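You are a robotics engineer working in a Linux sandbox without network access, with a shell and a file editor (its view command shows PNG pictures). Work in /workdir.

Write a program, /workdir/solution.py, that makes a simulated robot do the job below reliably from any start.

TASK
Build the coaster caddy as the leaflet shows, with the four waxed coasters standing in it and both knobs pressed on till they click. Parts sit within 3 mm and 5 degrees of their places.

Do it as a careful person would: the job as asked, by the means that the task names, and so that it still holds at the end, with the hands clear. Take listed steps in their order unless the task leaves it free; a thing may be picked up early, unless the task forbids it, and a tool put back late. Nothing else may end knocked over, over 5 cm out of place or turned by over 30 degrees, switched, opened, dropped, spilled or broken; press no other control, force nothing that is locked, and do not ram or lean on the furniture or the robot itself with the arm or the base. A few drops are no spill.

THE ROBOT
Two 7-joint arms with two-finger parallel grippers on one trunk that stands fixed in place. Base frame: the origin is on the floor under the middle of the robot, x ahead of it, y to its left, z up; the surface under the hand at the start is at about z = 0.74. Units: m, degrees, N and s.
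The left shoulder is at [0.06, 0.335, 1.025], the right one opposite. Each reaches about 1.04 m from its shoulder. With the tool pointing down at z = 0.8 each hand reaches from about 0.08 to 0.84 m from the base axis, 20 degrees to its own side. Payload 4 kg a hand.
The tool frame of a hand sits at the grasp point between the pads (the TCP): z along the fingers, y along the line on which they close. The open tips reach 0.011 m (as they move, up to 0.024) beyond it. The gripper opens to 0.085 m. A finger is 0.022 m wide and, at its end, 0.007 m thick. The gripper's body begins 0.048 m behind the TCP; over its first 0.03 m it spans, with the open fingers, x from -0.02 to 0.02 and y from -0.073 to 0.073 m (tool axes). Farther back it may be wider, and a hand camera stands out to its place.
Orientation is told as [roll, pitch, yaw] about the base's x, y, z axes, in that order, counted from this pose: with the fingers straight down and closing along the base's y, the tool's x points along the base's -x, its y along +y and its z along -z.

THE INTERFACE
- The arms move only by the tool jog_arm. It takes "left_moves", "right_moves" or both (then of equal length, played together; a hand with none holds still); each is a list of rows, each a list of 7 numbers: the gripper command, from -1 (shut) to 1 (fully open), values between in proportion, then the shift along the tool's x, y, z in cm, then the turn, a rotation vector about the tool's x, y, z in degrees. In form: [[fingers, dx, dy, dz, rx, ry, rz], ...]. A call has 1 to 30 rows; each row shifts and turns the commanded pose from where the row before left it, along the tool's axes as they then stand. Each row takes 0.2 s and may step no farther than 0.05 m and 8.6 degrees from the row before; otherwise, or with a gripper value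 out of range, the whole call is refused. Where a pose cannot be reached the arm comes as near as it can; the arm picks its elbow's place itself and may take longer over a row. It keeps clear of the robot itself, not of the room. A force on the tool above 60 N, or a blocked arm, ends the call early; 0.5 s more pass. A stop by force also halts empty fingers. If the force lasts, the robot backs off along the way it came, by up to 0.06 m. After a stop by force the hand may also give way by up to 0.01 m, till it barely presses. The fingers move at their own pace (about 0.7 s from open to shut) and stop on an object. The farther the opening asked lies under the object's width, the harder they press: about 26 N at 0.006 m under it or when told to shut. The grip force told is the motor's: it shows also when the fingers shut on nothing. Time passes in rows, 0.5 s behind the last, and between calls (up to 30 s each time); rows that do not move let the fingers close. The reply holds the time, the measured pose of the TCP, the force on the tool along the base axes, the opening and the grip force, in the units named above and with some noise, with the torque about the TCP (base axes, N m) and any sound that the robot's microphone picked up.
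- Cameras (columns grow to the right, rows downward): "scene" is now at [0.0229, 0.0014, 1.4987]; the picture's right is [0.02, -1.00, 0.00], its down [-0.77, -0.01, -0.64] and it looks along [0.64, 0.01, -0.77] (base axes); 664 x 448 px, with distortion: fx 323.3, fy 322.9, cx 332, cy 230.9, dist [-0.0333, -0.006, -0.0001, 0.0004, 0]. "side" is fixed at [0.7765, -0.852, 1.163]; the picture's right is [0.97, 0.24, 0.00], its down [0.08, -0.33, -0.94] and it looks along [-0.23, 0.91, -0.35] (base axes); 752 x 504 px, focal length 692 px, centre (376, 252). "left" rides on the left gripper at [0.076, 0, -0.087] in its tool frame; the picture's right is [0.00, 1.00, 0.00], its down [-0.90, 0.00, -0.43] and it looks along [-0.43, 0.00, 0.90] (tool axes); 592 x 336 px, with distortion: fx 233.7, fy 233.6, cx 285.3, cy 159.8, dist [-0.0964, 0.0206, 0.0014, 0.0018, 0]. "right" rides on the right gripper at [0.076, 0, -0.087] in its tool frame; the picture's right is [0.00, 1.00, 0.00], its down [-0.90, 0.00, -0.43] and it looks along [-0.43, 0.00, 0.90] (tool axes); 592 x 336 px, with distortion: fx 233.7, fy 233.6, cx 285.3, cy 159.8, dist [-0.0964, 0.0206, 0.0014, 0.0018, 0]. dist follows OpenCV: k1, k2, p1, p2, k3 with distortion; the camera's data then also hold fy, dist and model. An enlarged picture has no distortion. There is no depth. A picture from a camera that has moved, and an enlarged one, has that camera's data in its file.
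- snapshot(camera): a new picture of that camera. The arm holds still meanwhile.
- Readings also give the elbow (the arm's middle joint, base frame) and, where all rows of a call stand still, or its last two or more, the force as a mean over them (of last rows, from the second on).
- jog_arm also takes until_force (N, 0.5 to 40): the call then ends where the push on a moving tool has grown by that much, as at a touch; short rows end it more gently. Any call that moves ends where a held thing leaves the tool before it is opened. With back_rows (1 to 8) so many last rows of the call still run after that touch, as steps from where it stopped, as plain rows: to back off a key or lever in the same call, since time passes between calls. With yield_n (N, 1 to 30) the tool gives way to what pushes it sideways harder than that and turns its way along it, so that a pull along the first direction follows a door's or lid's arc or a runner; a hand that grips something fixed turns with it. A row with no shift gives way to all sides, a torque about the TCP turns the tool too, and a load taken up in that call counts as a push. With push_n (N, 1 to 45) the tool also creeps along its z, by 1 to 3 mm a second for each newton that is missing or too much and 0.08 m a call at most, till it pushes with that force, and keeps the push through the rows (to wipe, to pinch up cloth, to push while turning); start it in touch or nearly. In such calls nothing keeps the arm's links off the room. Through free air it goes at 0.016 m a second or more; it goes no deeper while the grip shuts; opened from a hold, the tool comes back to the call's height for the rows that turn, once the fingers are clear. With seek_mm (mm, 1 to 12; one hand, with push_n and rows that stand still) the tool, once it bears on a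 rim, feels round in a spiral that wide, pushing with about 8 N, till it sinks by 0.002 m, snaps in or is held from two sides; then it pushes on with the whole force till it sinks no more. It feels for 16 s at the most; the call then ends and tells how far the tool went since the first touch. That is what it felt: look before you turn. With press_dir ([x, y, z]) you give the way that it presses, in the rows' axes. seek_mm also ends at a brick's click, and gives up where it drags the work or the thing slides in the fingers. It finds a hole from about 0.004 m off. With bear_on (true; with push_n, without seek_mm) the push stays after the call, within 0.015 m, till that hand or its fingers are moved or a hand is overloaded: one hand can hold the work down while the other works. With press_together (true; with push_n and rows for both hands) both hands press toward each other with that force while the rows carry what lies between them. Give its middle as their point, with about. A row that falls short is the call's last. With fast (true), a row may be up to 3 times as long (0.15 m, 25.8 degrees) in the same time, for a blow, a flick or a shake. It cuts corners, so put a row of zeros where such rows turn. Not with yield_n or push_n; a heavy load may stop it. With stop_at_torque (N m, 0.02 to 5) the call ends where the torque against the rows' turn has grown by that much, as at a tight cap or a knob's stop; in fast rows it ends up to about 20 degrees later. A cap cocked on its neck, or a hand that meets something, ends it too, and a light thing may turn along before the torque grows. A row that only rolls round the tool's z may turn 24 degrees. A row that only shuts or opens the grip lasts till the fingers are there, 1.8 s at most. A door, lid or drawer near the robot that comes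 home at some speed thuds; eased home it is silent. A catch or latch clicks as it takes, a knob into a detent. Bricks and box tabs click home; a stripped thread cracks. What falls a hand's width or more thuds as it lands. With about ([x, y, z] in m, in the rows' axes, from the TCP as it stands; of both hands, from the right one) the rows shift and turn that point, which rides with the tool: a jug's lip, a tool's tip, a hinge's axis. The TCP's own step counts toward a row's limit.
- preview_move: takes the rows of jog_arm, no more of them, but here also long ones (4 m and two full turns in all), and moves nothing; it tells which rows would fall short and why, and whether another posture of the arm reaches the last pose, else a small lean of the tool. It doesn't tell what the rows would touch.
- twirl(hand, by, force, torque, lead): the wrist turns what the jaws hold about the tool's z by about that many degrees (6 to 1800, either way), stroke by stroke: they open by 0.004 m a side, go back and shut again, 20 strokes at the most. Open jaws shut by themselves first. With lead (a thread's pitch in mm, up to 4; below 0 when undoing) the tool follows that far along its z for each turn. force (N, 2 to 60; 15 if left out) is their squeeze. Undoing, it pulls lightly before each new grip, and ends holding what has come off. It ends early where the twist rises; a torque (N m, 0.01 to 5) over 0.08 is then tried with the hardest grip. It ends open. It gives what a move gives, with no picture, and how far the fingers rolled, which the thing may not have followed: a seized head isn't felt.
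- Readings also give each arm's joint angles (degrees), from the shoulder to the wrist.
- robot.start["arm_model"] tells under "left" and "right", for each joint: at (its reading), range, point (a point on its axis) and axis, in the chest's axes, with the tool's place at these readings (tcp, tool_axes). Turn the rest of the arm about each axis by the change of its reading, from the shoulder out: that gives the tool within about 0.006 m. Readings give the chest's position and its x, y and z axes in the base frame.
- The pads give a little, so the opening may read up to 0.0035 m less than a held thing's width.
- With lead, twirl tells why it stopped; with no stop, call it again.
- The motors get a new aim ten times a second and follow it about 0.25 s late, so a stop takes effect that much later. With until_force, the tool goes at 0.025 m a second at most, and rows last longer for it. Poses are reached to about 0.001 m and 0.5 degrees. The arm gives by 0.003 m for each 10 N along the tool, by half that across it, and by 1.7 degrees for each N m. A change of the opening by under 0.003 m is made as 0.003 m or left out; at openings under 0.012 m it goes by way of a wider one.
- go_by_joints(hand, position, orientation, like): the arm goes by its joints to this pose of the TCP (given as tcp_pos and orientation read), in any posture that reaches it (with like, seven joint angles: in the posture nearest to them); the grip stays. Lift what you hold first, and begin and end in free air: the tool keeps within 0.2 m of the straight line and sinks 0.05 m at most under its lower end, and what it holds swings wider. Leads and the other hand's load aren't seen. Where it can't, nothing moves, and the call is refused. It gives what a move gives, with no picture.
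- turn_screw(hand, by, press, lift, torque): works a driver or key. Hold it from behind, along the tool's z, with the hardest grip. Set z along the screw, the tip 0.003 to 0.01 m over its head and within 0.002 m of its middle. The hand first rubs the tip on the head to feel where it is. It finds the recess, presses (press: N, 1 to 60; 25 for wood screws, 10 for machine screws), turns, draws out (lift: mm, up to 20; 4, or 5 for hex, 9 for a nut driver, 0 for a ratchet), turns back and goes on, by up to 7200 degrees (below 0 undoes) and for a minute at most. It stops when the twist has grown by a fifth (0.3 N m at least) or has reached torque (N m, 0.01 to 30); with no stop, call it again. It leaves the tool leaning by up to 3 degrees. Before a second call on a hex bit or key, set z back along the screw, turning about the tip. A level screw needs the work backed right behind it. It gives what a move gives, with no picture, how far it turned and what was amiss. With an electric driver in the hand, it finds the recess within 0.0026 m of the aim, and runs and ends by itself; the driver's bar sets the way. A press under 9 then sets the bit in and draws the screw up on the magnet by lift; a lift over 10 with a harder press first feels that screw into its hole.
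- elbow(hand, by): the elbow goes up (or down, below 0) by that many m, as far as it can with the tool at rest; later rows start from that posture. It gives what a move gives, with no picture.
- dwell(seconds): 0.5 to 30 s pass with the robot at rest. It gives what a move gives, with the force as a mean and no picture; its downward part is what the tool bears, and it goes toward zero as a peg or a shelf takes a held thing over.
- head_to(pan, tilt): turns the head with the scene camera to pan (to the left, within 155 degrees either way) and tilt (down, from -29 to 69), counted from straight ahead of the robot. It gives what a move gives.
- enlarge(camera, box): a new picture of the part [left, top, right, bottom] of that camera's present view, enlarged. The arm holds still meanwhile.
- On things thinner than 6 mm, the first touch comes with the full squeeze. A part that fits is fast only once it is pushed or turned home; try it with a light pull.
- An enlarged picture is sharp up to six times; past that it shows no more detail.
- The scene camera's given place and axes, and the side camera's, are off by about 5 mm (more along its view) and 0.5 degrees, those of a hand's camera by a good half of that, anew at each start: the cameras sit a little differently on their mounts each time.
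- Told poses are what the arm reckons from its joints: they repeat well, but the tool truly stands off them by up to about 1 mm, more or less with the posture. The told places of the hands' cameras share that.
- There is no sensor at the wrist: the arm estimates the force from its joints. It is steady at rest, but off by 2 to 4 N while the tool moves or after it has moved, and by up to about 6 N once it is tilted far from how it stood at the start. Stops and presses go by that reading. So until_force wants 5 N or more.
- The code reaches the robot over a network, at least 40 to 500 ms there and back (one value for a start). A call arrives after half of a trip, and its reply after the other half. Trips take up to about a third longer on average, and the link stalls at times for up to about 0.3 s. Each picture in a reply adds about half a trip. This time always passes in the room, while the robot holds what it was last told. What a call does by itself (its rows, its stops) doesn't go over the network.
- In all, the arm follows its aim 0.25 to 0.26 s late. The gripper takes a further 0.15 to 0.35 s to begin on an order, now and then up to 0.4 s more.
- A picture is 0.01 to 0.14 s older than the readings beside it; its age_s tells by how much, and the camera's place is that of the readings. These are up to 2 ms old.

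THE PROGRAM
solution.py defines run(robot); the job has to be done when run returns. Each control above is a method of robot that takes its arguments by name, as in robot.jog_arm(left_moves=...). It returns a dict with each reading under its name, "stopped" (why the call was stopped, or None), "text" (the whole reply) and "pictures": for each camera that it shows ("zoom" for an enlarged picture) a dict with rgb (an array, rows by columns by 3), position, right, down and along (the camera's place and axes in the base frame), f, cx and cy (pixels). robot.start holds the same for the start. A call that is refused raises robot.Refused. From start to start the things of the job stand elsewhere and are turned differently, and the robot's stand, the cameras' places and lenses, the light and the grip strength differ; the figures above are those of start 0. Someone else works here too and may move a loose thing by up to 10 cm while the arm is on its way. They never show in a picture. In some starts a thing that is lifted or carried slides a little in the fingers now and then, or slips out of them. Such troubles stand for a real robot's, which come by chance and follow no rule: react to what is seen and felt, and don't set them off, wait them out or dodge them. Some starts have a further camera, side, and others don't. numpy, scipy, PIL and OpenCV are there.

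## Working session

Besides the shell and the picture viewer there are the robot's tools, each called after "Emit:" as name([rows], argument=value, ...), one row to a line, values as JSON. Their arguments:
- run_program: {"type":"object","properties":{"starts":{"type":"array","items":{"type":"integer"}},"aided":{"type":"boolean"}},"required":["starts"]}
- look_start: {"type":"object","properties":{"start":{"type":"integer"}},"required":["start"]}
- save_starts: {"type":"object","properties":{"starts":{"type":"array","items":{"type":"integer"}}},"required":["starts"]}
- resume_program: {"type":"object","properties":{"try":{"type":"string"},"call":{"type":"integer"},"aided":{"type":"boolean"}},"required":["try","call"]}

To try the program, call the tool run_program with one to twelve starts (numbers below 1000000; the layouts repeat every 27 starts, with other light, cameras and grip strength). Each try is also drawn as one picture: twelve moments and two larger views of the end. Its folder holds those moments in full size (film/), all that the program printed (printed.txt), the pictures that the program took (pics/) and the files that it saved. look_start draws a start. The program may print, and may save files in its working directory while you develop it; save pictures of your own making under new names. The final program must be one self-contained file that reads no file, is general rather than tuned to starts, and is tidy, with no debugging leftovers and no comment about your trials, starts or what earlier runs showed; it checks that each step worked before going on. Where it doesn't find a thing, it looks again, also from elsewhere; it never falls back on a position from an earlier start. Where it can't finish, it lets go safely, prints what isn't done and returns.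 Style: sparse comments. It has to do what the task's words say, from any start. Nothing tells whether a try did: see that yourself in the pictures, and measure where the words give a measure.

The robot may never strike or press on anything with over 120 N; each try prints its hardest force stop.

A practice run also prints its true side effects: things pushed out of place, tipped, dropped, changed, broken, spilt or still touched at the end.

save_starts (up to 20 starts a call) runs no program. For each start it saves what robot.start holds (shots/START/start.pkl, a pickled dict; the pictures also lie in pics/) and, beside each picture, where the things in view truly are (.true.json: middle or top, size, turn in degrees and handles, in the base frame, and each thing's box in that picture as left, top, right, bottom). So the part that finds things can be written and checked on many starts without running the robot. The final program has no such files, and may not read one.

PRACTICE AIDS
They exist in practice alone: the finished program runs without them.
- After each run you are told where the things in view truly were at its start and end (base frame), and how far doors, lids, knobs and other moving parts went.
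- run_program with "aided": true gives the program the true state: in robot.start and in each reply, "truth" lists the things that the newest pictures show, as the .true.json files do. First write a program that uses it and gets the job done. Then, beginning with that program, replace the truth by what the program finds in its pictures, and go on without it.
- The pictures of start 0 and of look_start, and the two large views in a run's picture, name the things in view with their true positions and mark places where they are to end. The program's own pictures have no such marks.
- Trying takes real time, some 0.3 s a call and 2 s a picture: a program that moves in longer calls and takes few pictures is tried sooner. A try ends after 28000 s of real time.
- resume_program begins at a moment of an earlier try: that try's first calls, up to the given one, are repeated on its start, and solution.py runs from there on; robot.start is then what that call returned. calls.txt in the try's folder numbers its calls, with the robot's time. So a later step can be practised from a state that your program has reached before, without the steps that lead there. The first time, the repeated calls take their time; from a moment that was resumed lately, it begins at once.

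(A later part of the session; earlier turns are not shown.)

```bash
cd /workdir && cat mk.sh && wc -l dev/p*.py && cat dev/p5_job.py
```

```text
#!/bin/sh
# ./mk.sh [final]
cd /workdir
if [ "$1" = final ]; then cat dev/p[0-9]_*.py > solution.py; else cat dev/p[0-9]_*.py dev/dbg.py > solution.py; fi
python3 -m py_compile solution.py && wc -l solution.py
   356 dev/p1_geom.py
   443 dev/p2_vision.py
   279 dev/p3_arm.py
   481 dev/p4_kit.py
   771 dev/p5_job.py
    45 dev/plan_test.py
    23 dev/presence_data.py
  2398 total


# ---------------------------------------------------------------- the job

HEADS = [dict(pan=-8, tilt=56), dict(pan=5, tilt=50), dict(pan=-20, tilt=62)]
WORKSPACE = np.array([(0.18, 0.38, TABLE), (0.18, -0.6, TABLE), (0.8, 0.45, 1.03), (0.95, -0.5, 1.0)])


class Odds:
    """Where an opening may lie (mm), judged by the touches that have missed it."""
    GRID = np.moveaxis(np.indices((71, 71)), 0, -1) * 0.2 - 7

    def __init__(self, about, play):
        self.about, self.play = about, np.array(play)
        self.chance = sum(share / size ** 2 * np.exp(-0.5 * (norm(self.GRID) / size) ** 2)
                          for share, size in ((0.85, 0.9), (0.15, 2.4)))

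    def missed(self, at):
        self.chance *= 1 - 0.9 * np.prod(ramp(abs(self.GRID + self.about - at) - self.play, 0.3, -0.3), -1)

    def best(self):
        within = ndimage.uniform_filter(self.chance, (self.play * 10).astype(int) | 1, mode="constant")
        hit = ndimage.gaussian_filter(within, 2)
        return self.about + self.GRID[np.unravel_index((hit * (1 - 1e-3 * norm(self.GRID))).argmax(), hit.shape)]


@dataclass
class Plan:
    arm: Arm
    part: Part
    grip: Grip
    cost: float
    seat: np.ndarray = None  # the part on the base; None if it is only to be set down elsewhere
    put: np.ndarray = None  # the tool's pose as it sets it down
    tilt: float = 0.0
    lead: float = 1.0  # the part's leading end
    G: np.ndarray = None  # the part in the tool frame, while it is held
    width: float = 0.0
    watch: Watch = None
    sunk: float = 0.0  # how far it may have slid

    def take(self):
        return self.part.T @ self.grip.rock @ self.grip.T

    def opening(self):
        return self.grip.width + self.grip.play

    def held(self):
        return self.arm.T @ self.G

    def squared(self):
        """The held part in the tool frame, as flat jaws leave it."""
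        G = turning(self.G[:3, :3] @ self.grip.T[:3, 1], (0, 1, 0)) @ self.G
        G[:3, 3] = self.G[0, 3], -G[1, :3] @ self.grip.T[:3, 3], self.G[2, 3]
        return G

    def load(self):
        """The part in the tool frame; if it has slid, in all the ways that it may hang."""
        shape = self.part.kind.shape.moved(inverse(self.grip.T) if self.G is None else self.G)
        if not self.sunk:
            return shape
        pad, down = pose((0, 0, 0.014)), -UP @ self.arm.T[:3, :3]
        x, _, z = shape.middle() - pad[:3, 3]
        swing = 2 * wrap(np.degrees(np.arctan2(down[0], down[2]) - np.arctan2(x, z)))
        sunk = pose(self.sunk * down) @ pad
        return total(shape.moved(sunk @ pose(pitch=a) @ inverse(pad)) for a in np.linspace(0, swing, 5))

    def way_in(self, height):
        """The part's pose in the frame of its seat, at this height."""
        heights, *values = np.transpose(self.part.kind.way_in)
        shift, slope = (self.lead * np.interp(height / MM, heights, v) for v in values)
        return pose((shift * MM, 0, height + self.part.kind.rest), 0, slope, self.tilt)


class Job:
    def __init__(self, robot):
        self.robot = robot
        self.failures = (Trouble, robot.Refused)
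        self.arms = [Arm(robot, side) for side in ("left", "right")]
        self.bench = Bench()
        self.holding = None  # the plan of the part in a hand
        self.spot = None  # where the part in work was last known
        self.tried = []  # the arms and grips used since a part was last fitted
        self.base_astray = False

    # -------- moving

    def route(self, arm, B, margin=0.03):
        """A path for the open hand that rises no higher than it must and ends straight over B."""
        obstacles, hand = self.bench.obstacles(), hand_shape(OPEN)
        way = [arm.aim] + arm.sweep(arm.aim, B)
        need = []
        for T in way:
            while clearance(hand.moved(T), obstacles, margin) < margin:
                T = raised(T, 0.015)
            need.append(T[2, 3])
        need = np.minimum(np.maximum.accumulate(need), np.maximum.accumulate(need[::-1])[::-1])
        way = [raised(T, z - T[2, 3]) for T, z in zip(way, ndimage.maximum_filter1d(need, 3))]
        return line(arm.aim, way[0], 0.02), paced(way, margin + 0.005)

    def make_way(self, arm):
        for other in self.arms:
            if other is not arm:
                self.park(other)
        self.untangle(arm)

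    def untangle(self, arm):
        """Brings an arm that has wound up back to its usual posture, high over the bench."""
        if arm.tangled():
            reach = wrist(arm.aim) - arm.shoulder
            arm.follow([shifted(arm.aim, 0.04 * unit(UP + unit(reach * (1, 1, 0)) * np.sign(0.5 - norm(reach))))])
            for path in self.route(arm, arm.home):
                arm.follow(path)
            if arm.T[2, 3] < 1.06:
                raise Trouble(f"the {arm.side} arm is stuck")
            arm.go_home()

    def way_to(self, arm, B, onward=()):
        """A route to over B that the arm can follow, as well as these poses after it; or None."""
        for margin in (0.03, 0.012):
            rise, across = self.route(arm, B, margin)
            if arm.can_follow(rise + across + list(onward)):
                return rise, across
        return None

    def can_travel(self, arm, B, onward=()):
        self.make_way(arm)
        return self.way_to(arm, B, onward) is not None

    def travel(self, arm, B, command=1.0):
        rise, across = self.way_to(arm, B) or self.route(arm, B)
        self.move(arm, rise)
        arm.command = command
        self.move(arm, across)

    def move(self, arm, path, **options):
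        stopped = arm.follow(path, **options)
        self.check_hold()
        if stopped:
            raise Trouble(f"the {arm.side} hand was stopped: {stopped}")

    def park(self, arm):
        if gap(arm.T, arm.rest)[0] < 0.03:
            return
        if self.bench.row is None:
            up = raised(arm.aim, max(0.0, 1.08 - arm.T[2, 3]))
            self.move(arm, line(arm.aim, up, 0.03) + arm.sweep(up, arm.rest))
        else:
            self.untangle(arm)
            self.travel(arm, arm.rest)

    def check_hold(self):
        plan = self.holding
        if plan:
            self.spot = apply(plan.held(), plan.part.kind.shape.middle())
            if plan.part.kind is END and 0.006 < plan.arm.width < plan.width - 0.002:
                plan.G, plan.width, plan.sunk = inverse(plan.arm.T) @ raised(plan.held(), -0.04), plan.arm.width, 0.008
                raise Trouble("the end piece slid down to its peg")
            if plan.arm.width < plan.width - 0.005:
                self.holding = None
                raise Trouble(f"the {plan.part.kind.name} slipped out")

    # -------- looking

    def overview(self, head):
        for arm in self.arms:
            self.park(arm)
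        self.robot.head_to(**head)
        whole = Picture(self.robot.snapshot(camera="scene")["pictures"]["scene"])
        corners = whole.project(WORKSPACE)
        box = np.clip([corners.min(0), corners.max(0)], 0, whole.size).astype(int).ravel().tolist()
        return Picture(self.robot.enlarge(camera="scene", box=box)["pictures"]["zoom"])

    def survey(self):
        for arm in self.arms:
            arm.calibrate(self.robot.start["pictures"][arm.side])
        for picture in map(self.overview, HEADS):
            if self.bench.lay_out(picture):
                self.bench.find_loose(picture, True)
                return
        raise Trouble("the kit wasn't found")

    def look_round(self, spot):
        """Pictures of a spot from four sides."""
        arm = self.arms[int(spot[1] < 0.03)]
        things, obstacles = self.bench.things(), self.bench.obstacles()
        near = spot + 0.02 * (np.indices((3, 3, 2)).reshape(3, -1).T - (1, 1, 0))
        near = near[things.distance(near) > 0]
        views = []
        for yaw, lean in product(np.arange(0, 360, 30) + RANDOM.uniform(0, 30), (0, 15, 30)):
            for back in np.arange(0.11, 0.33, 0.03):
                T = tool(spot, yaw, lean) @ pose((0, 0, -back))
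                if clearance(hand_shape(OPEN).moved(T), obstacles) >= 0.03:
                    eye = apply(T, CAMERA[:3, 3])
                    hidden = np.any([solid.hides(near, eye) for solid in things.solids], 0).sum() / 18
                    cost = 2 * arm.strain(T) ** 2 + 3 * back + 2 * hidden - lean / 100 + RANDOM.uniform(0, 0.2)
                    views.append((cost, T, unit(eye - spot)))
                    break
        pictures, sides = [], []
        while views and len(pictures) < 4:
            costs = [cost + 2 * max([np.exp(-(norm(side - other) / 0.6) ** 2) for other in sides], default=0)
                     for cost, _, side in views]
            _, T, side = views.pop(np.argmin(costs))
            if self.can_travel(arm, T):
                self.travel(arm, T)
                pictures.append(arm.look())
                sides.append(side)
        return pictures

    def follow_base(self, pictures):
        if not all([self.bench.check_base(picture) for picture in pictures]):
            self.look_for_base()
            for picture in pictures:
                self.bench.check_base(picture)

    def look_near(self, kind, spot):
        self.bench.unsure = column(spot, 0.12, spot[2] + kind.shape.reach())
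        pictures = self.look_round(np.r_[spot[:2], min(spot[2], TABLE + 0.05)])
        self.follow_base(pictures)
        return len(pictures) > 1 and self.bench.find_stray(pictures, kind, spot)

    def inspect(self):
        """Looks the caddy over, and has the parts that have left their seats looked for."""
        bench = self.bench
        pictures = self.look_round(bench.base[:3, 3] + 0.03 * UP)
        self.follow_base(pictures)
        for part in [part for part in bench.fitted if "base" not in bench.rough and bench.gone(pictures, part)]:
            bench.fitted.remove(part)
            self.spot = apply(bench.base, part.middle())

    def look_all_over(self, kind, head):
        picture, before = self.overview(head), self.bench.missing(kind)
        self.bench.find_loose(picture, True)
        spots = self.bench.unexplained(picture, kind) + [self.bench.base[:3, 3] + 0.03 * UP]
        return self.bench.missing(kind) < before or any(self.look_near(kind, spot) for spot in spots)

    def look_for(self, kind):
        """Looks for a missing part where it was last, then all over the bench, and all that again if need be."""
        found = any((self.spot is not None and self.look_near(kind, self.spot)) or self.look_all_over(kind, head)
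                    for head in HEADS)
        self.spot = None
        if not found:
            raise Lost(f"the {kind.name} wasn't found")

    def look_for_base(self):
        if not any(self.bench.find_base(picture) for picture in map(self.overview, HEADS)):
            raise Trouble("the base wasn't found")
        self.bench.rough.add("base")
        self.base_astray = False

    def sight(self, plan):
        """Checks the held part and measures it against the caddy, in one picture."""
        arm, part = plan.arm, plan.part
        picture = arm.look()
        self.check_hold()
        self.base_astray = not self.bench.check_base(picture, part.kind.shape.moved(plan.held()))
        if part.slides < 3 and plan.watch.slid(picture, part.kind.slide):
            plan.sunk, part.slides = part.kind.sink, part.slides + 1
            raise Trouble(f"the {part.kind.name} slid in the fingers")
        if self.base_astray:
            raise Trouble("the caddy isn't where it was")
        held = Guess(part.kind.shape.moved(plan.G), arm.T, spread(0, 0.4, 0, 0.3, 0, 0.3))
        plan.G = inverse(arm.T) @ fit([picture], held, self.bench.things(), 0.002).T @ plan.G

    # -------- planning

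    def seat_choices(self, kind):
        seats = self.bench.free_seats(kind)
        done = [part.T for part in self.bench.fitted if part.kind is kind]
        if kind is COASTER:  # along the row, all facing one way
            seats = [min(seats, key=lambda S: min(gap(S, T)[0] for T in done))] if done else [seats[0], seats[-1]]
        far = max(seats, key=lambda S: gap(self.bench.base @ S, self.bench.fixed["stand"])[0])
        for S, turn, tilt in product(seats, kind.turns, kind.tilts):
            seat = S @ pose(yaw=turn)
            if not (kind is COASTER and done and gap(seat, done[0])[1] > 90):
                yield seat, tilt, 1.0 * (kind is END and S is not far) + abs(tilt) / 20

    def goal(self, plan):
        """The tool's pose with the part in its seat."""
        return self.bench.base @ plan.seat @ pose(roll=plan.tilt) @ plan.grip.T

    def takes(self, part, grips):
        for arm, grip in product(self.arms, grips):
            plan = Plan(arm, part, grip, grip.cost)
            T = plan.take()
            if T[2, 2] < -0.35 and arm.lifting_strain(T) <= 1.1:
                plan.cost += 0.7 * self.tried.count((arm, grip))
                plan.cost += arm.lifting_strain(T) ** 2 + gap(arm.T, T)[0] / 2 + arm.turn_to(T) / 900
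                yield plan

    def roomy(self, plans):
        """The cheapest of these plans that leave the hand room, with the cost of their tightness."""
        rooms, best = {}, []
        for plan in sorted(plans, key=lambda plan: plan.cost):
            if len(best) >= 6 and plan.cost > sorted(p.cost for p in best)[5]:
                break
            if plan.grip not in rooms:
                rooms[plan.grip] = self.bench.room(plan.take(), plan.opening(), plan.part)
            if rooms[plan.grip] > plan.grip.room:
                room = 0.012
                if plan.seat is not None:
                    room = self.bench.room(self.goal(plan), plan.grip.width + 0.004, plan.part)
                plan.cost += 3 * (1 - rooms[plan.grip] / 0.012) ** 2 + 3 * (1 - room / 0.012) ** 2
                best += [plan] if room > -0.004 * (plan.part.kind is COASTER) else []  # its neighbour tips aside
        return sorted(best, key=lambda plan: plan.cost)

    def plans(self, part):
        """The ways to fit this part."""
        found, grips = [], part.kind.grips + (TIGHT_GRIPS if self.bench.sticks(part) else [])
        for start, (seat, tilt, cost) in product(self.takes(part, grips), self.seat_choices(part.kind)):
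            plan, arm = replace(start, seat=seat, tilt=tilt, lead=np.sign(start.grip.T[0, 3] + 1e-6)), start.arm
            put = self.goal(plan)
            strain = arm.lifting_strain(put)
            plan.cost += cost + strain ** 2 + abs(arm.winding(put) - arm.winding(plan.take())) / 600
            found += [plan] if strain <= 1.1 else []
        return self.roomy(found)
< truncated lines 331-488 >
... self.move(arm, line(arm.aim, grip.way[0], 0.002), bearing=True)
        if (arm.force - idle) @ grip.out > 2.5:
            self.move(arm, grip.way[1:], bearing=True)
            part.T = grip.stood
            self.bench.loose.append(part)
            self.spot = part.middle()
        slowly = line(arm.aim, raised(arm.aim, 0.008), 0.0005)
        self.move(arm, slowly + [raised(arm.aim, z) for z in (0.012, 0.02, 0.035, 0.05)])

    def drag(self, plan):
        arm, way = plan.arm, self.drag_way(plan, plan.put)
        self.forget(plan.part)
        if way:
            self.come_down(plan, raised(way[0], 0.008))
            arm.follow(line(arm.aim, raised(way[0], -0.005), 0.0015), until_force=5)
            way = paced(way[:1] + way, 0.004)
            for piece in np.array_split(np.array(way), len(way) // 25 + 1):
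                arm.follow([raised(T, arm.aim[2, 3] - T[2, 3]) for T in piece], push_n=6)
            self.spot = arm.T[:3, 3] + TIP * arm.T[:3, 2]
            self.move(arm, line(arm.aim, raised(arm.aim, 0.04), 0.008))

    def take(self, plan):
        arm, part = plan.arm, plan.part
        self.forget(part)
        self.come_down(plan, plan.take())
        arm.grip(0.0)
        if not -0.004 < arm.width - plan.grip.width < 0.002:
            raise Trouble(f"the fingers didn't close on the {part.kind.name}")
        plan.G = inverse(arm.T) @ part.T @ plan.grip.rock
        plan.G, plan.width, self.holding = plan.squared(), arm.width, plan
        plan.watch = Watch(arm.look(), plan.load().moved(arm.T), self.bench.things())
        if self.bench.sticks(part):  # out the way that it leans
            self.move(arm, line(arm.aim, shifted(arm.aim, 0.055 * part.T[:3, 2]), 0.003), until_force=12)

    def seating(self, plan, height, offset=(0, 0)):
        """The tool pose that holds the part at this height over its seat."""
        goal = self.bench.base @ plan.seat @ shifted(plan.way_in(height), np.r_[offset, 0] * MM)
        T = goal @ inverse(plan.squared())
        return shifted(T, goal[:3, 3] - (T @ plan.G)[:3, 3])

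    def standing(self, plan):
        """The held part's offset from its way in (mm) and its height over its seat."""
        at = apply(inverse(self.bench.base @ plan.seat), plan.held()[:3, 3]) - plan.part.kind.rest * UP
        return (at - plan.way_in(at[2])[:3, 3])[:2] / MM, at[2]

    def carry(self, plan):
        """Brings the held part over its seat, with a look before the narrow stretch."""
        arm = plan.arm
        for leg in range(6):
            hover = self.seating(plan, plan.part.kind.hover)
            distance, angle = gap(arm.T, hover)
            if leg and distance < 0.008 and angle < 8:
                return
            way, roomy, _ = self.carry_way(plan, arm.aim, hover)
            self.move(arm, way[:roomy])
            if leg or len(way) - roomy < 4:
                self.move(arm, paced([arm.aim] + way[roomy:] + [hover], 0.005), until_force=9)
            self.sight(plan)
        raise Trouble(f"the {plan.part.kind.name} didn't get over its place")

    def feel_in(self, plan):
        """Lowers the held part; where it catches, tries likely places round about. True once it is home."""
        arm, kind = plan.arm, plan.part.kind
        gates = np.array(list(kind.gates)) * MM
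        wanted = aimed = np.zeros(2)
        height, caught, gate, odds = kind.hover, np.inf, None, None
        for _ in range(22):
            last = max([-0.006, *gates[gates + 0.004 < height] + 0.0025])
            steps = [height]
            while steps[-1] > last:
                near = any(-0.004 < steps[-1] - z < 0.005 for z in (*gates, 0.0, -0.004))
                steps.append(max(last, steps[-1] - (0.0012 if near else 0.004)))
            down = [self.seating(plan, z, aimed) for z in steps]
            lift = raised(arm.aim, max(0.0, down[0][2, 3] - arm.aim[2, 3]))
            stopped = arm.follow([lift] + line(lift, down[0], 0.002, 1) + down, until_force=7)
            self.check_hold()
            at, height = self.standing(plan)
            if height < -0.003 - kind.rest:  # it gives way in the fingers, or nothing is under it
                return False
            if height < (4 + kind.slide) * MM and (stopped or last < 0):
                return True
            if stopped or height > last + 0.002:
                nearest = min(kind.gates, key=lambda z: abs(z - height / MM))
                if nearest == gate and height < caught - 0.004:  # it gives way in the fingers
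                    return False
                if height < caught - 0.0025:
                    caught, gate, odds = height, nearest, Odds(wanted, kind.gates[nearest])
                if height < caught + 0.002:
                    odds.missed(at)
                wanted = odds.best()
                height += 0.0025
            aimed = wanted + np.clip(0.6 * (aimed - at), -1, 1)
        return False

    def insert(self, plan):
        for _ in range(2):
            self.carry(plan)
            if self.feel_in(plan):
                return
            offset, height = self.standing(plan)
            hover = plan.part.kind.hover
            heights = np.arange(min(height + 0.004, hover), hover + 0.002, 0.004)
            self.move(plan.arm, [self.seating(plan, z, offset) for z in heights])
        plan.sunk = plan.part.kind.sink
        raise Misfit(f"the {plan.part.kind.name} didn't go home")

    def reach_in(self, arm, T):
        """Brings the shut fingers down to T."""
        if norm(T[:2, 3] - arm.aim[:2, 3]) > 0.02 or abs(wrap(heading(T) - heading(arm.aim))) > 20:
            self.make_way(arm)
            self.travel(arm, raised(T, 0.04), -1.0)
        arm.grip(0.0)
        over = raised(T, arm.aim[2, 3] - T[2, 3])
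        self.move(arm, line(arm.aim, over, 0.008) + line(over, raised(T, 0.025), 0.012))
        self.move(arm, line(arm.aim, T, 0.004), until_force=10)

    def feel_top(self, arm, touch):
        """Sets the shut fingers on a part; returns how much higher than at that pose they stand."""
        self.reach_in(arm, raised(touch, 0.008))
        arm.follow(line(arm.aim, raised(touch, -0.006), 0.0012), until_force=7)
        return arm.T[2, 3] - touch[2, 3]

    def press_home(self, plan):
        """Presses lightly on a part's top; True if it is home."""
        top = plan.part.kind.shape.points()[:, 2].max() * UP
        touch = touching(self.goal(plan), apply(self.bench.base @ plan.seat, top), -UP)
        proud = self.feel_top(plan.arm, touch)
        self.move(plan.arm, line(plan.arm.aim, drawn_back(touch, 0.05), 0.008))
        return abs(proud) < 0.0022

    def handiest(self, choices):
        """Of some costs, arms and poses for the shut fingers, the cheapest arm and pose that can be got to."""
        ranked = sorted(choices, key=lambda choice: choice[0])[:8]
        return next(((arm, T) for _, arm, T in ranked if self.way_to(arm, raised(T, 0.04), [T])), None)

    def presser(self, top):
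        """The handiest arm to press on a point from above, and its pose there."""
        choices = []
        for arm, turn, lean in product(self.arms, range(0, 360, 30), (0, 12, -12, 24, -24, 36, -36)):
            T = touching(tool(top, heading(arm.aim) + turn, lean), top, -UP)
            cost = arm.lifting_strain(T) ** 2 + gap(arm.T, T)[0] + arm.turn_to(T) / 200 + abs(lean) / 40
            choices.append((cost, arm, T))
        choices = sorted(choices, key=lambda choice: choice[0])[:15]
        found = self.handiest((cost - 300 * min(self.bench.room(T, 0.0), 0.008), arm, T) for cost, arm, T in choices)
        return found or choices[0][1:]

    def click(self, knob):
        """Presses a knob that sits on its peg, harder and harder, till it clicks and stays so."""
        self.bench.fitted.remove(knob)
        self.spot = apply(self.bench.base @ knob.T, 0.022 * UP)
        arm, touch = self.presser(self.spot)
        arm.clicked = False
        if self.feel_top(arm, touch) > -0.004:
            for force in (22, 30, 38):
                if not arm.clicked:
                    arm.follow(line(arm.aim, raised(arm.aim, -0.0004 * force), 0.001), until_force=force)
        self.move(arm, line(arm.aim, drawn_back(touch, 0.05), 0.008))
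        if not arm.clicked:
            raise Trouble("the knob didn't click")
        self.bench.fitted.append(replace(knob, clicked=True))
        self.spot = None

    def pushes(self, plan):
        """The ends of a rail, the handier first, each with an arm and its pose as it pushes the rail past its seat."""
        choices = {1: [], -1: []}
        for end, lean, turn in product(choices, (0, 12, 24, 36), (0, 180)):
            turned = pose(pitch=end * lean) @ tool((0, 0, 0), heading(plan.grip.T) + turn)
            T = self.bench.base @ plan.seat @ touching(turned, (end * 0.082, 0, 0.014), np.array([-end, 0, 0]))
            cost = 3 * (1 - self.bench.room(T, 0.0, plan.part) / 0.012) ** 2 + abs(lean - 12) / 60 + turn / 180
            choices[end] += [(cost + arm.lifting_strain(T) ** 2 + (arm is not plan.arm), arm, T) for arm in self.arms]
        for limit in (4.5, np.inf):
            ends = sorted(choices, key=lambda end: min(cost for cost, _, _ in choices[end]))
            found = [(end, self.handiest(choice for choice in choices[end] if choice[0] < limit)) for end in ends]
            if any(push for _, push in found):
                return [(end, *push) for end, push in found if push]
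        raise Trouble("the rail's ends can't be reached")

    def push_along(self, plan, pushes):
        """Pushes a rail that lies in its slots to and fro till it is home."""
        for end, arm, T in (pushes * 3)[:3]:
            out = end * 0.011 * (self.bench.base @ plan.seat)[:3, 0]
            start = shifted(T, out + 0.011 * UP)
            self.reach_in(arm, start)
            arm.follow(line(arm.aim, T, 0.0012), until_force=9)
            self.move(arm, line(arm.aim, shifted(T, out), 0.004) + line(shifted(T, out), raised(start, 0.04), 0.01))
            if self.press_home(plan):
                return True
        return False

    def let_go(self, arm):
        self.holding = None
        arm.grip(arm.width + (0.005 if abs(arm.width - 0.015) < 0.002 else 0.012))
        self.move(arm, line(arm.aim, drawn_back(arm.aim, 0.07), 0.008))

    def put_down(self, plan):
        """Sets the held part on a free spot of the bench, or failing that on whatever is under it."""
        arm, part = plan.arm, plan.part
        spots = (spot for onward in (self.next_plans, None) for spot in islice(self.free_spots(plan, onward), 6))
        for P, T, way in spots:
            if arm.can_follow(way + [T]):
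                self.move(arm, way)
                arm.follow(line(arm.aim, raised(T, -0.012), 0.002), until_force=12 if plan.sunk else 6)
                self.check_hold()
                part.T, part.rough, part.stray = settled(part.kind, P), False, True
                self.bench.loose.append(part)
                break
        else:
            height = part.kind.shape.bottom(plan.held()) - TABLE
            arm.follow(line(arm.aim, raised(arm.aim, -height - 0.005), 0.003), until_force=6)
        self.let_go(arm)

    def sits_right(self, plan):
        """Whether the part shows in its seat; its cross edges tell the most about its height."""
        plan.arm.grip(0.05)
        picture, bench, shape = plan.arm.look(), self.bench, plan.part.kind.shape
        base_seen = bench.check_base(picture, shape.moved(bench.base @ plan.seat))
        whole = fit([picture], Guess(shape, bench.base @ plan.seat, spread(0.7, 0.7, 4, 2, 1, 0.5)), bench.things())
        across = Shape(shape.solids, [shape.marks[abs(shape.marks["along"][:, 1]) > 0.7]])
        ends = fit([picture], Guess(across, whole.T, spread(1, 0, 0.7, 0, 0.5, 0)), bench.things(), 0.002)
        return base_seen and abs(whole.change[2]) < 0.0025 and min(whole.match, ends.match) > 0.53

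    def fit_one(self, kind):
        plan = self.approach(kind)
        if not plan:
            return
        {Grip: self.take, Pivot: self.pivot, Drag: self.drag}[type(plan.grip)](plan)
        if plan.seat is None:
            return
        pushes = self.pushes(plan) if kind is RAIL else None
        plan.lead = pushes[0][0] if pushes else plan.lead
        self.insert(plan)
        self.let_go(plan.arm)
        plan.part.T = plan.seat
        if kind is RAIL:
            home = self.push_along(plan, pushes)
        else:
            home = kind is KNOB or self.sits_right(plan) or (kind is not COASTER and self.press_home(plan))
        if not home:
            raise Misfit(f"the {kind.name} doesn't sit right")
        self.bench.fitted.append(plan.part)
        self.spot, self.tried = None, []

    def free_hands(self):
        if self.holding:
            self.put_down(self.holding)
        for arm in self.arms:
            if arm.command < 0 and arm.width > 0.004 and arm.command < 2 * arm.width / OPEN - 1.2:
                self.let_go(arm)

    def do_step(self, kind):
        """Fits all parts of a kind, unless an earlier step turns out to be undone."""
        trouble, misfits = Trouble(f"the {kind.name} couldn't be taken"), 0
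        for _ in range(len(kind.seats) + 14):
            try:
                self.free_hands()
                if self.base_astray:
                    self.look_for_base()
                if self.bench.missing(kind) and (self.spot is not None or not self.bench.loose_ones(kind)):
                    self.look_for(kind)
                if misfits > 1:
                    misfits = 0
                    self.inspect()
                elif self.bench.loose_ones(kind):
                    self.fit_one(kind)
                for knob in self.bench.unclicked():
                    self.click(knob)
            except self.failures as failure:
                trouble, misfits = failure, misfits + isinstance(failure, Misfit)
            if self.bench.next_kind() is not kind:
                return
            if isinstance(trouble, Lost) and not self.bench.loose_ones(kind):
                break
        raise trouble

    def finish(self):
        for step in [self.free_hands] + [partial(self.park, arm) for arm in self.arms]:
            try:
                step()
            except self.failures as failure:
                print("The hands aren't clear:", failure)

    def build(self):
        self.survey()
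        for _ in range(3 * len(STEPS)):
            self.do_step(self.bench.next_kind())
            if not self.bench.next_kind():
                return
        raise Trouble("the parts don't stay in their places")


def run(robot):
    job = Job(robot)
    try:
        job.build()
    except Exception as failure:  # whatever it was, the hands must still let go
        left = [f"{len(job.bench.free_seats(kind))} x {kind.name}" for kind in STEPS if job.bench.free_seats(kind)]
        print(f"Stopped: {failure}. Not fitted: {', '.join(left)}.")
    job.finish()
```

```bash
cd /workdir && sed -n 328,492p dev/p5_job.py
```

```text
            on, _, toll = self.carry_way(plan, plan.take(), hover)
            plan.cost += 2 * max(map(plan.arm.strain, on)) ** 2 + toll / 3
            routed.append((plan, on))
        for plan, on in sorted(routed, key=lambda pair: pair[0].cost):
            if self.can_travel(plan.arm, drawn_back(plan.take(), 0.06), [plan.take()] + on + [self.goal(plan)]):
                return plan
        return None

    def as_if(self, part, T, planner):
        """What a planner would give if the part lay at T."""
        before, part.T = part.T, settled(part.kind, T)
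        found = planner(part)
        part.T = before
        return found

    def upright_takes(self, part):
        return self.roomy(self.takes(part, part.upright_grips()))

    def pivots(self, part):
        """The ways to stand this part up where it lies."""
        grips = [Pivot(part, wall, along, pose(roll=-away) @ pose(pitch=aside) @ tool((0, 0, 0), yaw),
                       cost=abs(aside) / 50 + 0.3 * (yaw % 180 == 0))
                 for wall, along in self.bench.walls_at(part.kind, part.T)
                 for yaw, away, aside in product(range(0, 360, 90), (4, 14), (0, 20, -20))]
        things, hand, found = self.bench.things(part) + self.bench.keep_off, hand_shape(0.0), []
        for plan in self.roomy(self.takes(part, grips)):
            way = plan.grip.way[::9]
            if all(plan.arm.lifting_strain(T) < 1 and clearance(hand.moved(T), things, 0.002) > 0.001 for T in way):
                found.append(plan)
        return found if found and self.as_if(part, found[0].grip.stood, self.upright_takes) else []

    def pivot_plan(self, parts):
        for plan in sorted((plan for part in parts for plan in self.pivots(part)), key=lambda plan: plan.cost):
            way = [plan.take()] + plan.grip.way
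            if self.can_travel(plan.arm, drawn_back(way[0], 0.06), way + [raised(way[-1], 0.08)]):
                return plan
        return None

    def next_plans(self, part):
        """The ways to fit this part, or to stand it up if it has fallen over."""
        return self.plans(part) or self.pivots(part)

    def drag_way(self, plan, B):
        """The tool's level way to over B, straight or along the bench's front; None if something would be met."""
        A, row, shares = plan.take(), self.bench.row, np.linspace(0, 1, 17)
        things, hand = self.bench.things(plan.part), hand_shape(plan.opening())
        part = plan.part.placed().moved(inverse(A))
        least = clearance(part.moved(A), things, 0.004) - 0.001
        turns = plan.arm.turns(A, B, shares, False)
        if gap(*turns[:2])[1] > 100 / 16:
            return None
        B = raised(B, (A - B)[2, 3])
        for lane in (None, -0.12, -0.14, -0.16, -0.18, -0.2):
            a, b = (T if lane is None else shifted(T, row[:3, 1] * (lane - (inverse(row) @ T)[1, 3])) for T in (A, B))
            along = [shifted(R, (a + s * (b - a))[:3, 3]) for R, s in zip(turns, shares)]
            way = line(A, a, 0.01) + along + line(b, B, 0.01)
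            if all(clearance(part.moved(T), things, 0.004) > least for T in way):
                return [A] + way if all(clearance(hand.moved(T), things, 0.004) > 0 for T in way) else None
        return None

    def free_spots(self, plan, onward):
        """The handiest places for the part from which that planner gets on; each with the tool's pose and way there."""
        arm, part, bench, dragged = plan.arm, plan.part, self.bench, isinstance(plan.grip, Drag)
        A, G = (plan.take(), inverse(plan.grip.T)) if plan.G is None else (arm.aim, plan.G)
        down, shape = plan.grip.down, part.kind.shape
        down = shifted(down, -np.r_[apply(down, shape.middle())[:2], shape.bottom(down)])
        by_walls = bench.wall_places(part.kind, down) if onward == self.next_plans else []
        things, load = bench.things(part) + bench.keep_off, plan.load()

        def cost(T):
            return 2 * arm.lifting_strain(T) ** 2 + gap(A, T)[0] * 2 + abs(arm.winding(T) - arm.winding(A)) / 300

        for margin in (0.004,) if by_walls else (0.025, 0.007):
            apart, tried = 0.015 if by_walls else 0.07, [A]
            for T in sorted((P @ inverse(G) for P in by_walls or bench.free_places(part, down, margin)), key=cost):
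                if cost(T) >= 3.5 or len(tried) >= 30:
                    break
                if (all(d > apart or angle > 25 for d, angle in (gap(T, other) for other in tried))
                        and clearance(load.moved(T), things) > margin
                        and bench.room(T, plan.opening(), part) > margin / 3):
                    tried.append(T)
                    way = self.drag_way(plan, T) if dragged else True
                    if way and (not onward or self.as_if(part, T @ G, onward)):
                        yield T @ G, T, way if dragged else self.carry_way(plan, A, T)[0]

    def shift_plan(self, parts, onward, moves):
        """A way to bring one of these parts, by one of its moves, to where that planner gets on."""
        plans = [plan for part in parts for plan in self.roomy(self.takes(part, moves(part)))]
        for plan in sorted(plans, key=lambda plan: plan.cost)[:6]:
            for _, plan.put, way in islice(self.free_spots(plan, onward), 6):
                if self.can_travel(plan.arm, drawn_back(plan.take(), 0.06), [plan.take()] + way + [plan.put]):
                    return plan
        return None

    def choose(self, kind):
        parts = self.bench.loose_ones(kind)
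        strays, laid_out = [part for part in parts if part.stray], [part for part in parts if not part.stray]
        if kind.wood == "pale":  # from the open end of their holder
            laid_out = sorted(laid_out, key=lambda part: gap(part.T, self.bench.base)[0])[:1]
        planners = [self.seat_plan, self.pivot_plan]
        planners += [partial(self.shift_plan, onward=onward, moves=moves)
                     for onward in (self.next_plans, self.upright_takes, None)
                     for moves in (Part.flat_grips, Part.upright_grips, Part.drags)]
        for group, planner in product((strays, laid_out), planners):
            plan = planner(group)
            if plan:
                return plan
        self.forget((strays + laid_out)[0])
        raise Trouble(f"the {kind.name} can't be reached")

    def forget(self, part):
        """Has a part looked for afresh."""
        self.bench.loose.remove(part)
        self.spot = part.middle()

    # -------- the steps

    def approach(self, kind):
        """Brings a hand over a part of this kind and looks at it; None if things aren't as planned."""
        plan = self.choose(kind)
        before, self.spot = plan.part.T, plan.part.middle()
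        self.tried.append((plan.arm, plan.grip))
        self.travel(plan.arm, drawn_back(plan.take(), 0.06))
        picture = plan.arm.look()
        if not self.bench.update(picture, plan.part):
            self.look_for_base()
        elif plan.part in self.bench.loose:
            if kind is KNOB and self.bench.lies_down(picture, plan.part):
                self.forget(plan.part)
            elif gap(before, plan.part.T)[0] < 0.03:
                room = self.bench.room(plan.take(), plan.opening(), plan.part)
                return plan if room > plan.grip.room - 0.0005 else None
        return None

    def come_down(self, plan, T):
        arm = plan.arm
        arm.command = 2 * plan.opening() / OPEN - 1
        over = drawn_back(T, min(0.15, arm.T[2, 3] - T[2, 3]))
        self.move(arm, line(arm.aim, over, 0.01) + [over] * 3)
        self.move(arm, line(over, T, 0.005), until_force=10)

    def pivot(self, plan):
        arm, part, grip = plan.arm, plan.part, plan.grip
        self.forget(part)
        self.come_down(plan, plan.take())
        idle = arm.force
        self.move(arm, line(arm.aim, grip.way[0], 0.002), bearing=True)
        if (arm.force - idle) @ grip.out > 2.5:
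            self.move(arm, grip.way[1:], bearing=True)
            part.T = grip.stood
            self.bench.loose.append(part)
            self.spot = part.middle()
        slowly = line(arm.aim, raised(arm.aim, 0.008), 0.0005)
        self.move(arm, slowly + [raised(arm.aim, z) for z in (0.012, 0.02, 0.035, 0.05)])

    def drag(self, plan):
        arm, way = plan.arm, self.drag_way(plan, plan.put)
        self.forget(plan.part)
        if way:
            self.come_down(plan, raised(way[0], 0.008))
            arm.follow(line(arm.aim, raised(way[0], -0.005), 0.0015), until_force=5)
            way = paced(way[:1] + way, 0.004)
            for piece in np.array_split(np.array(way), len(way) // 25 + 1):
                arm.follow([raised(T, arm.aim[2, 3] - T[2, 3]) for T in piece], push_n=6)
            self.spot = arm.T[:3, 3] + TIP * arm.T[:3, 2]
```

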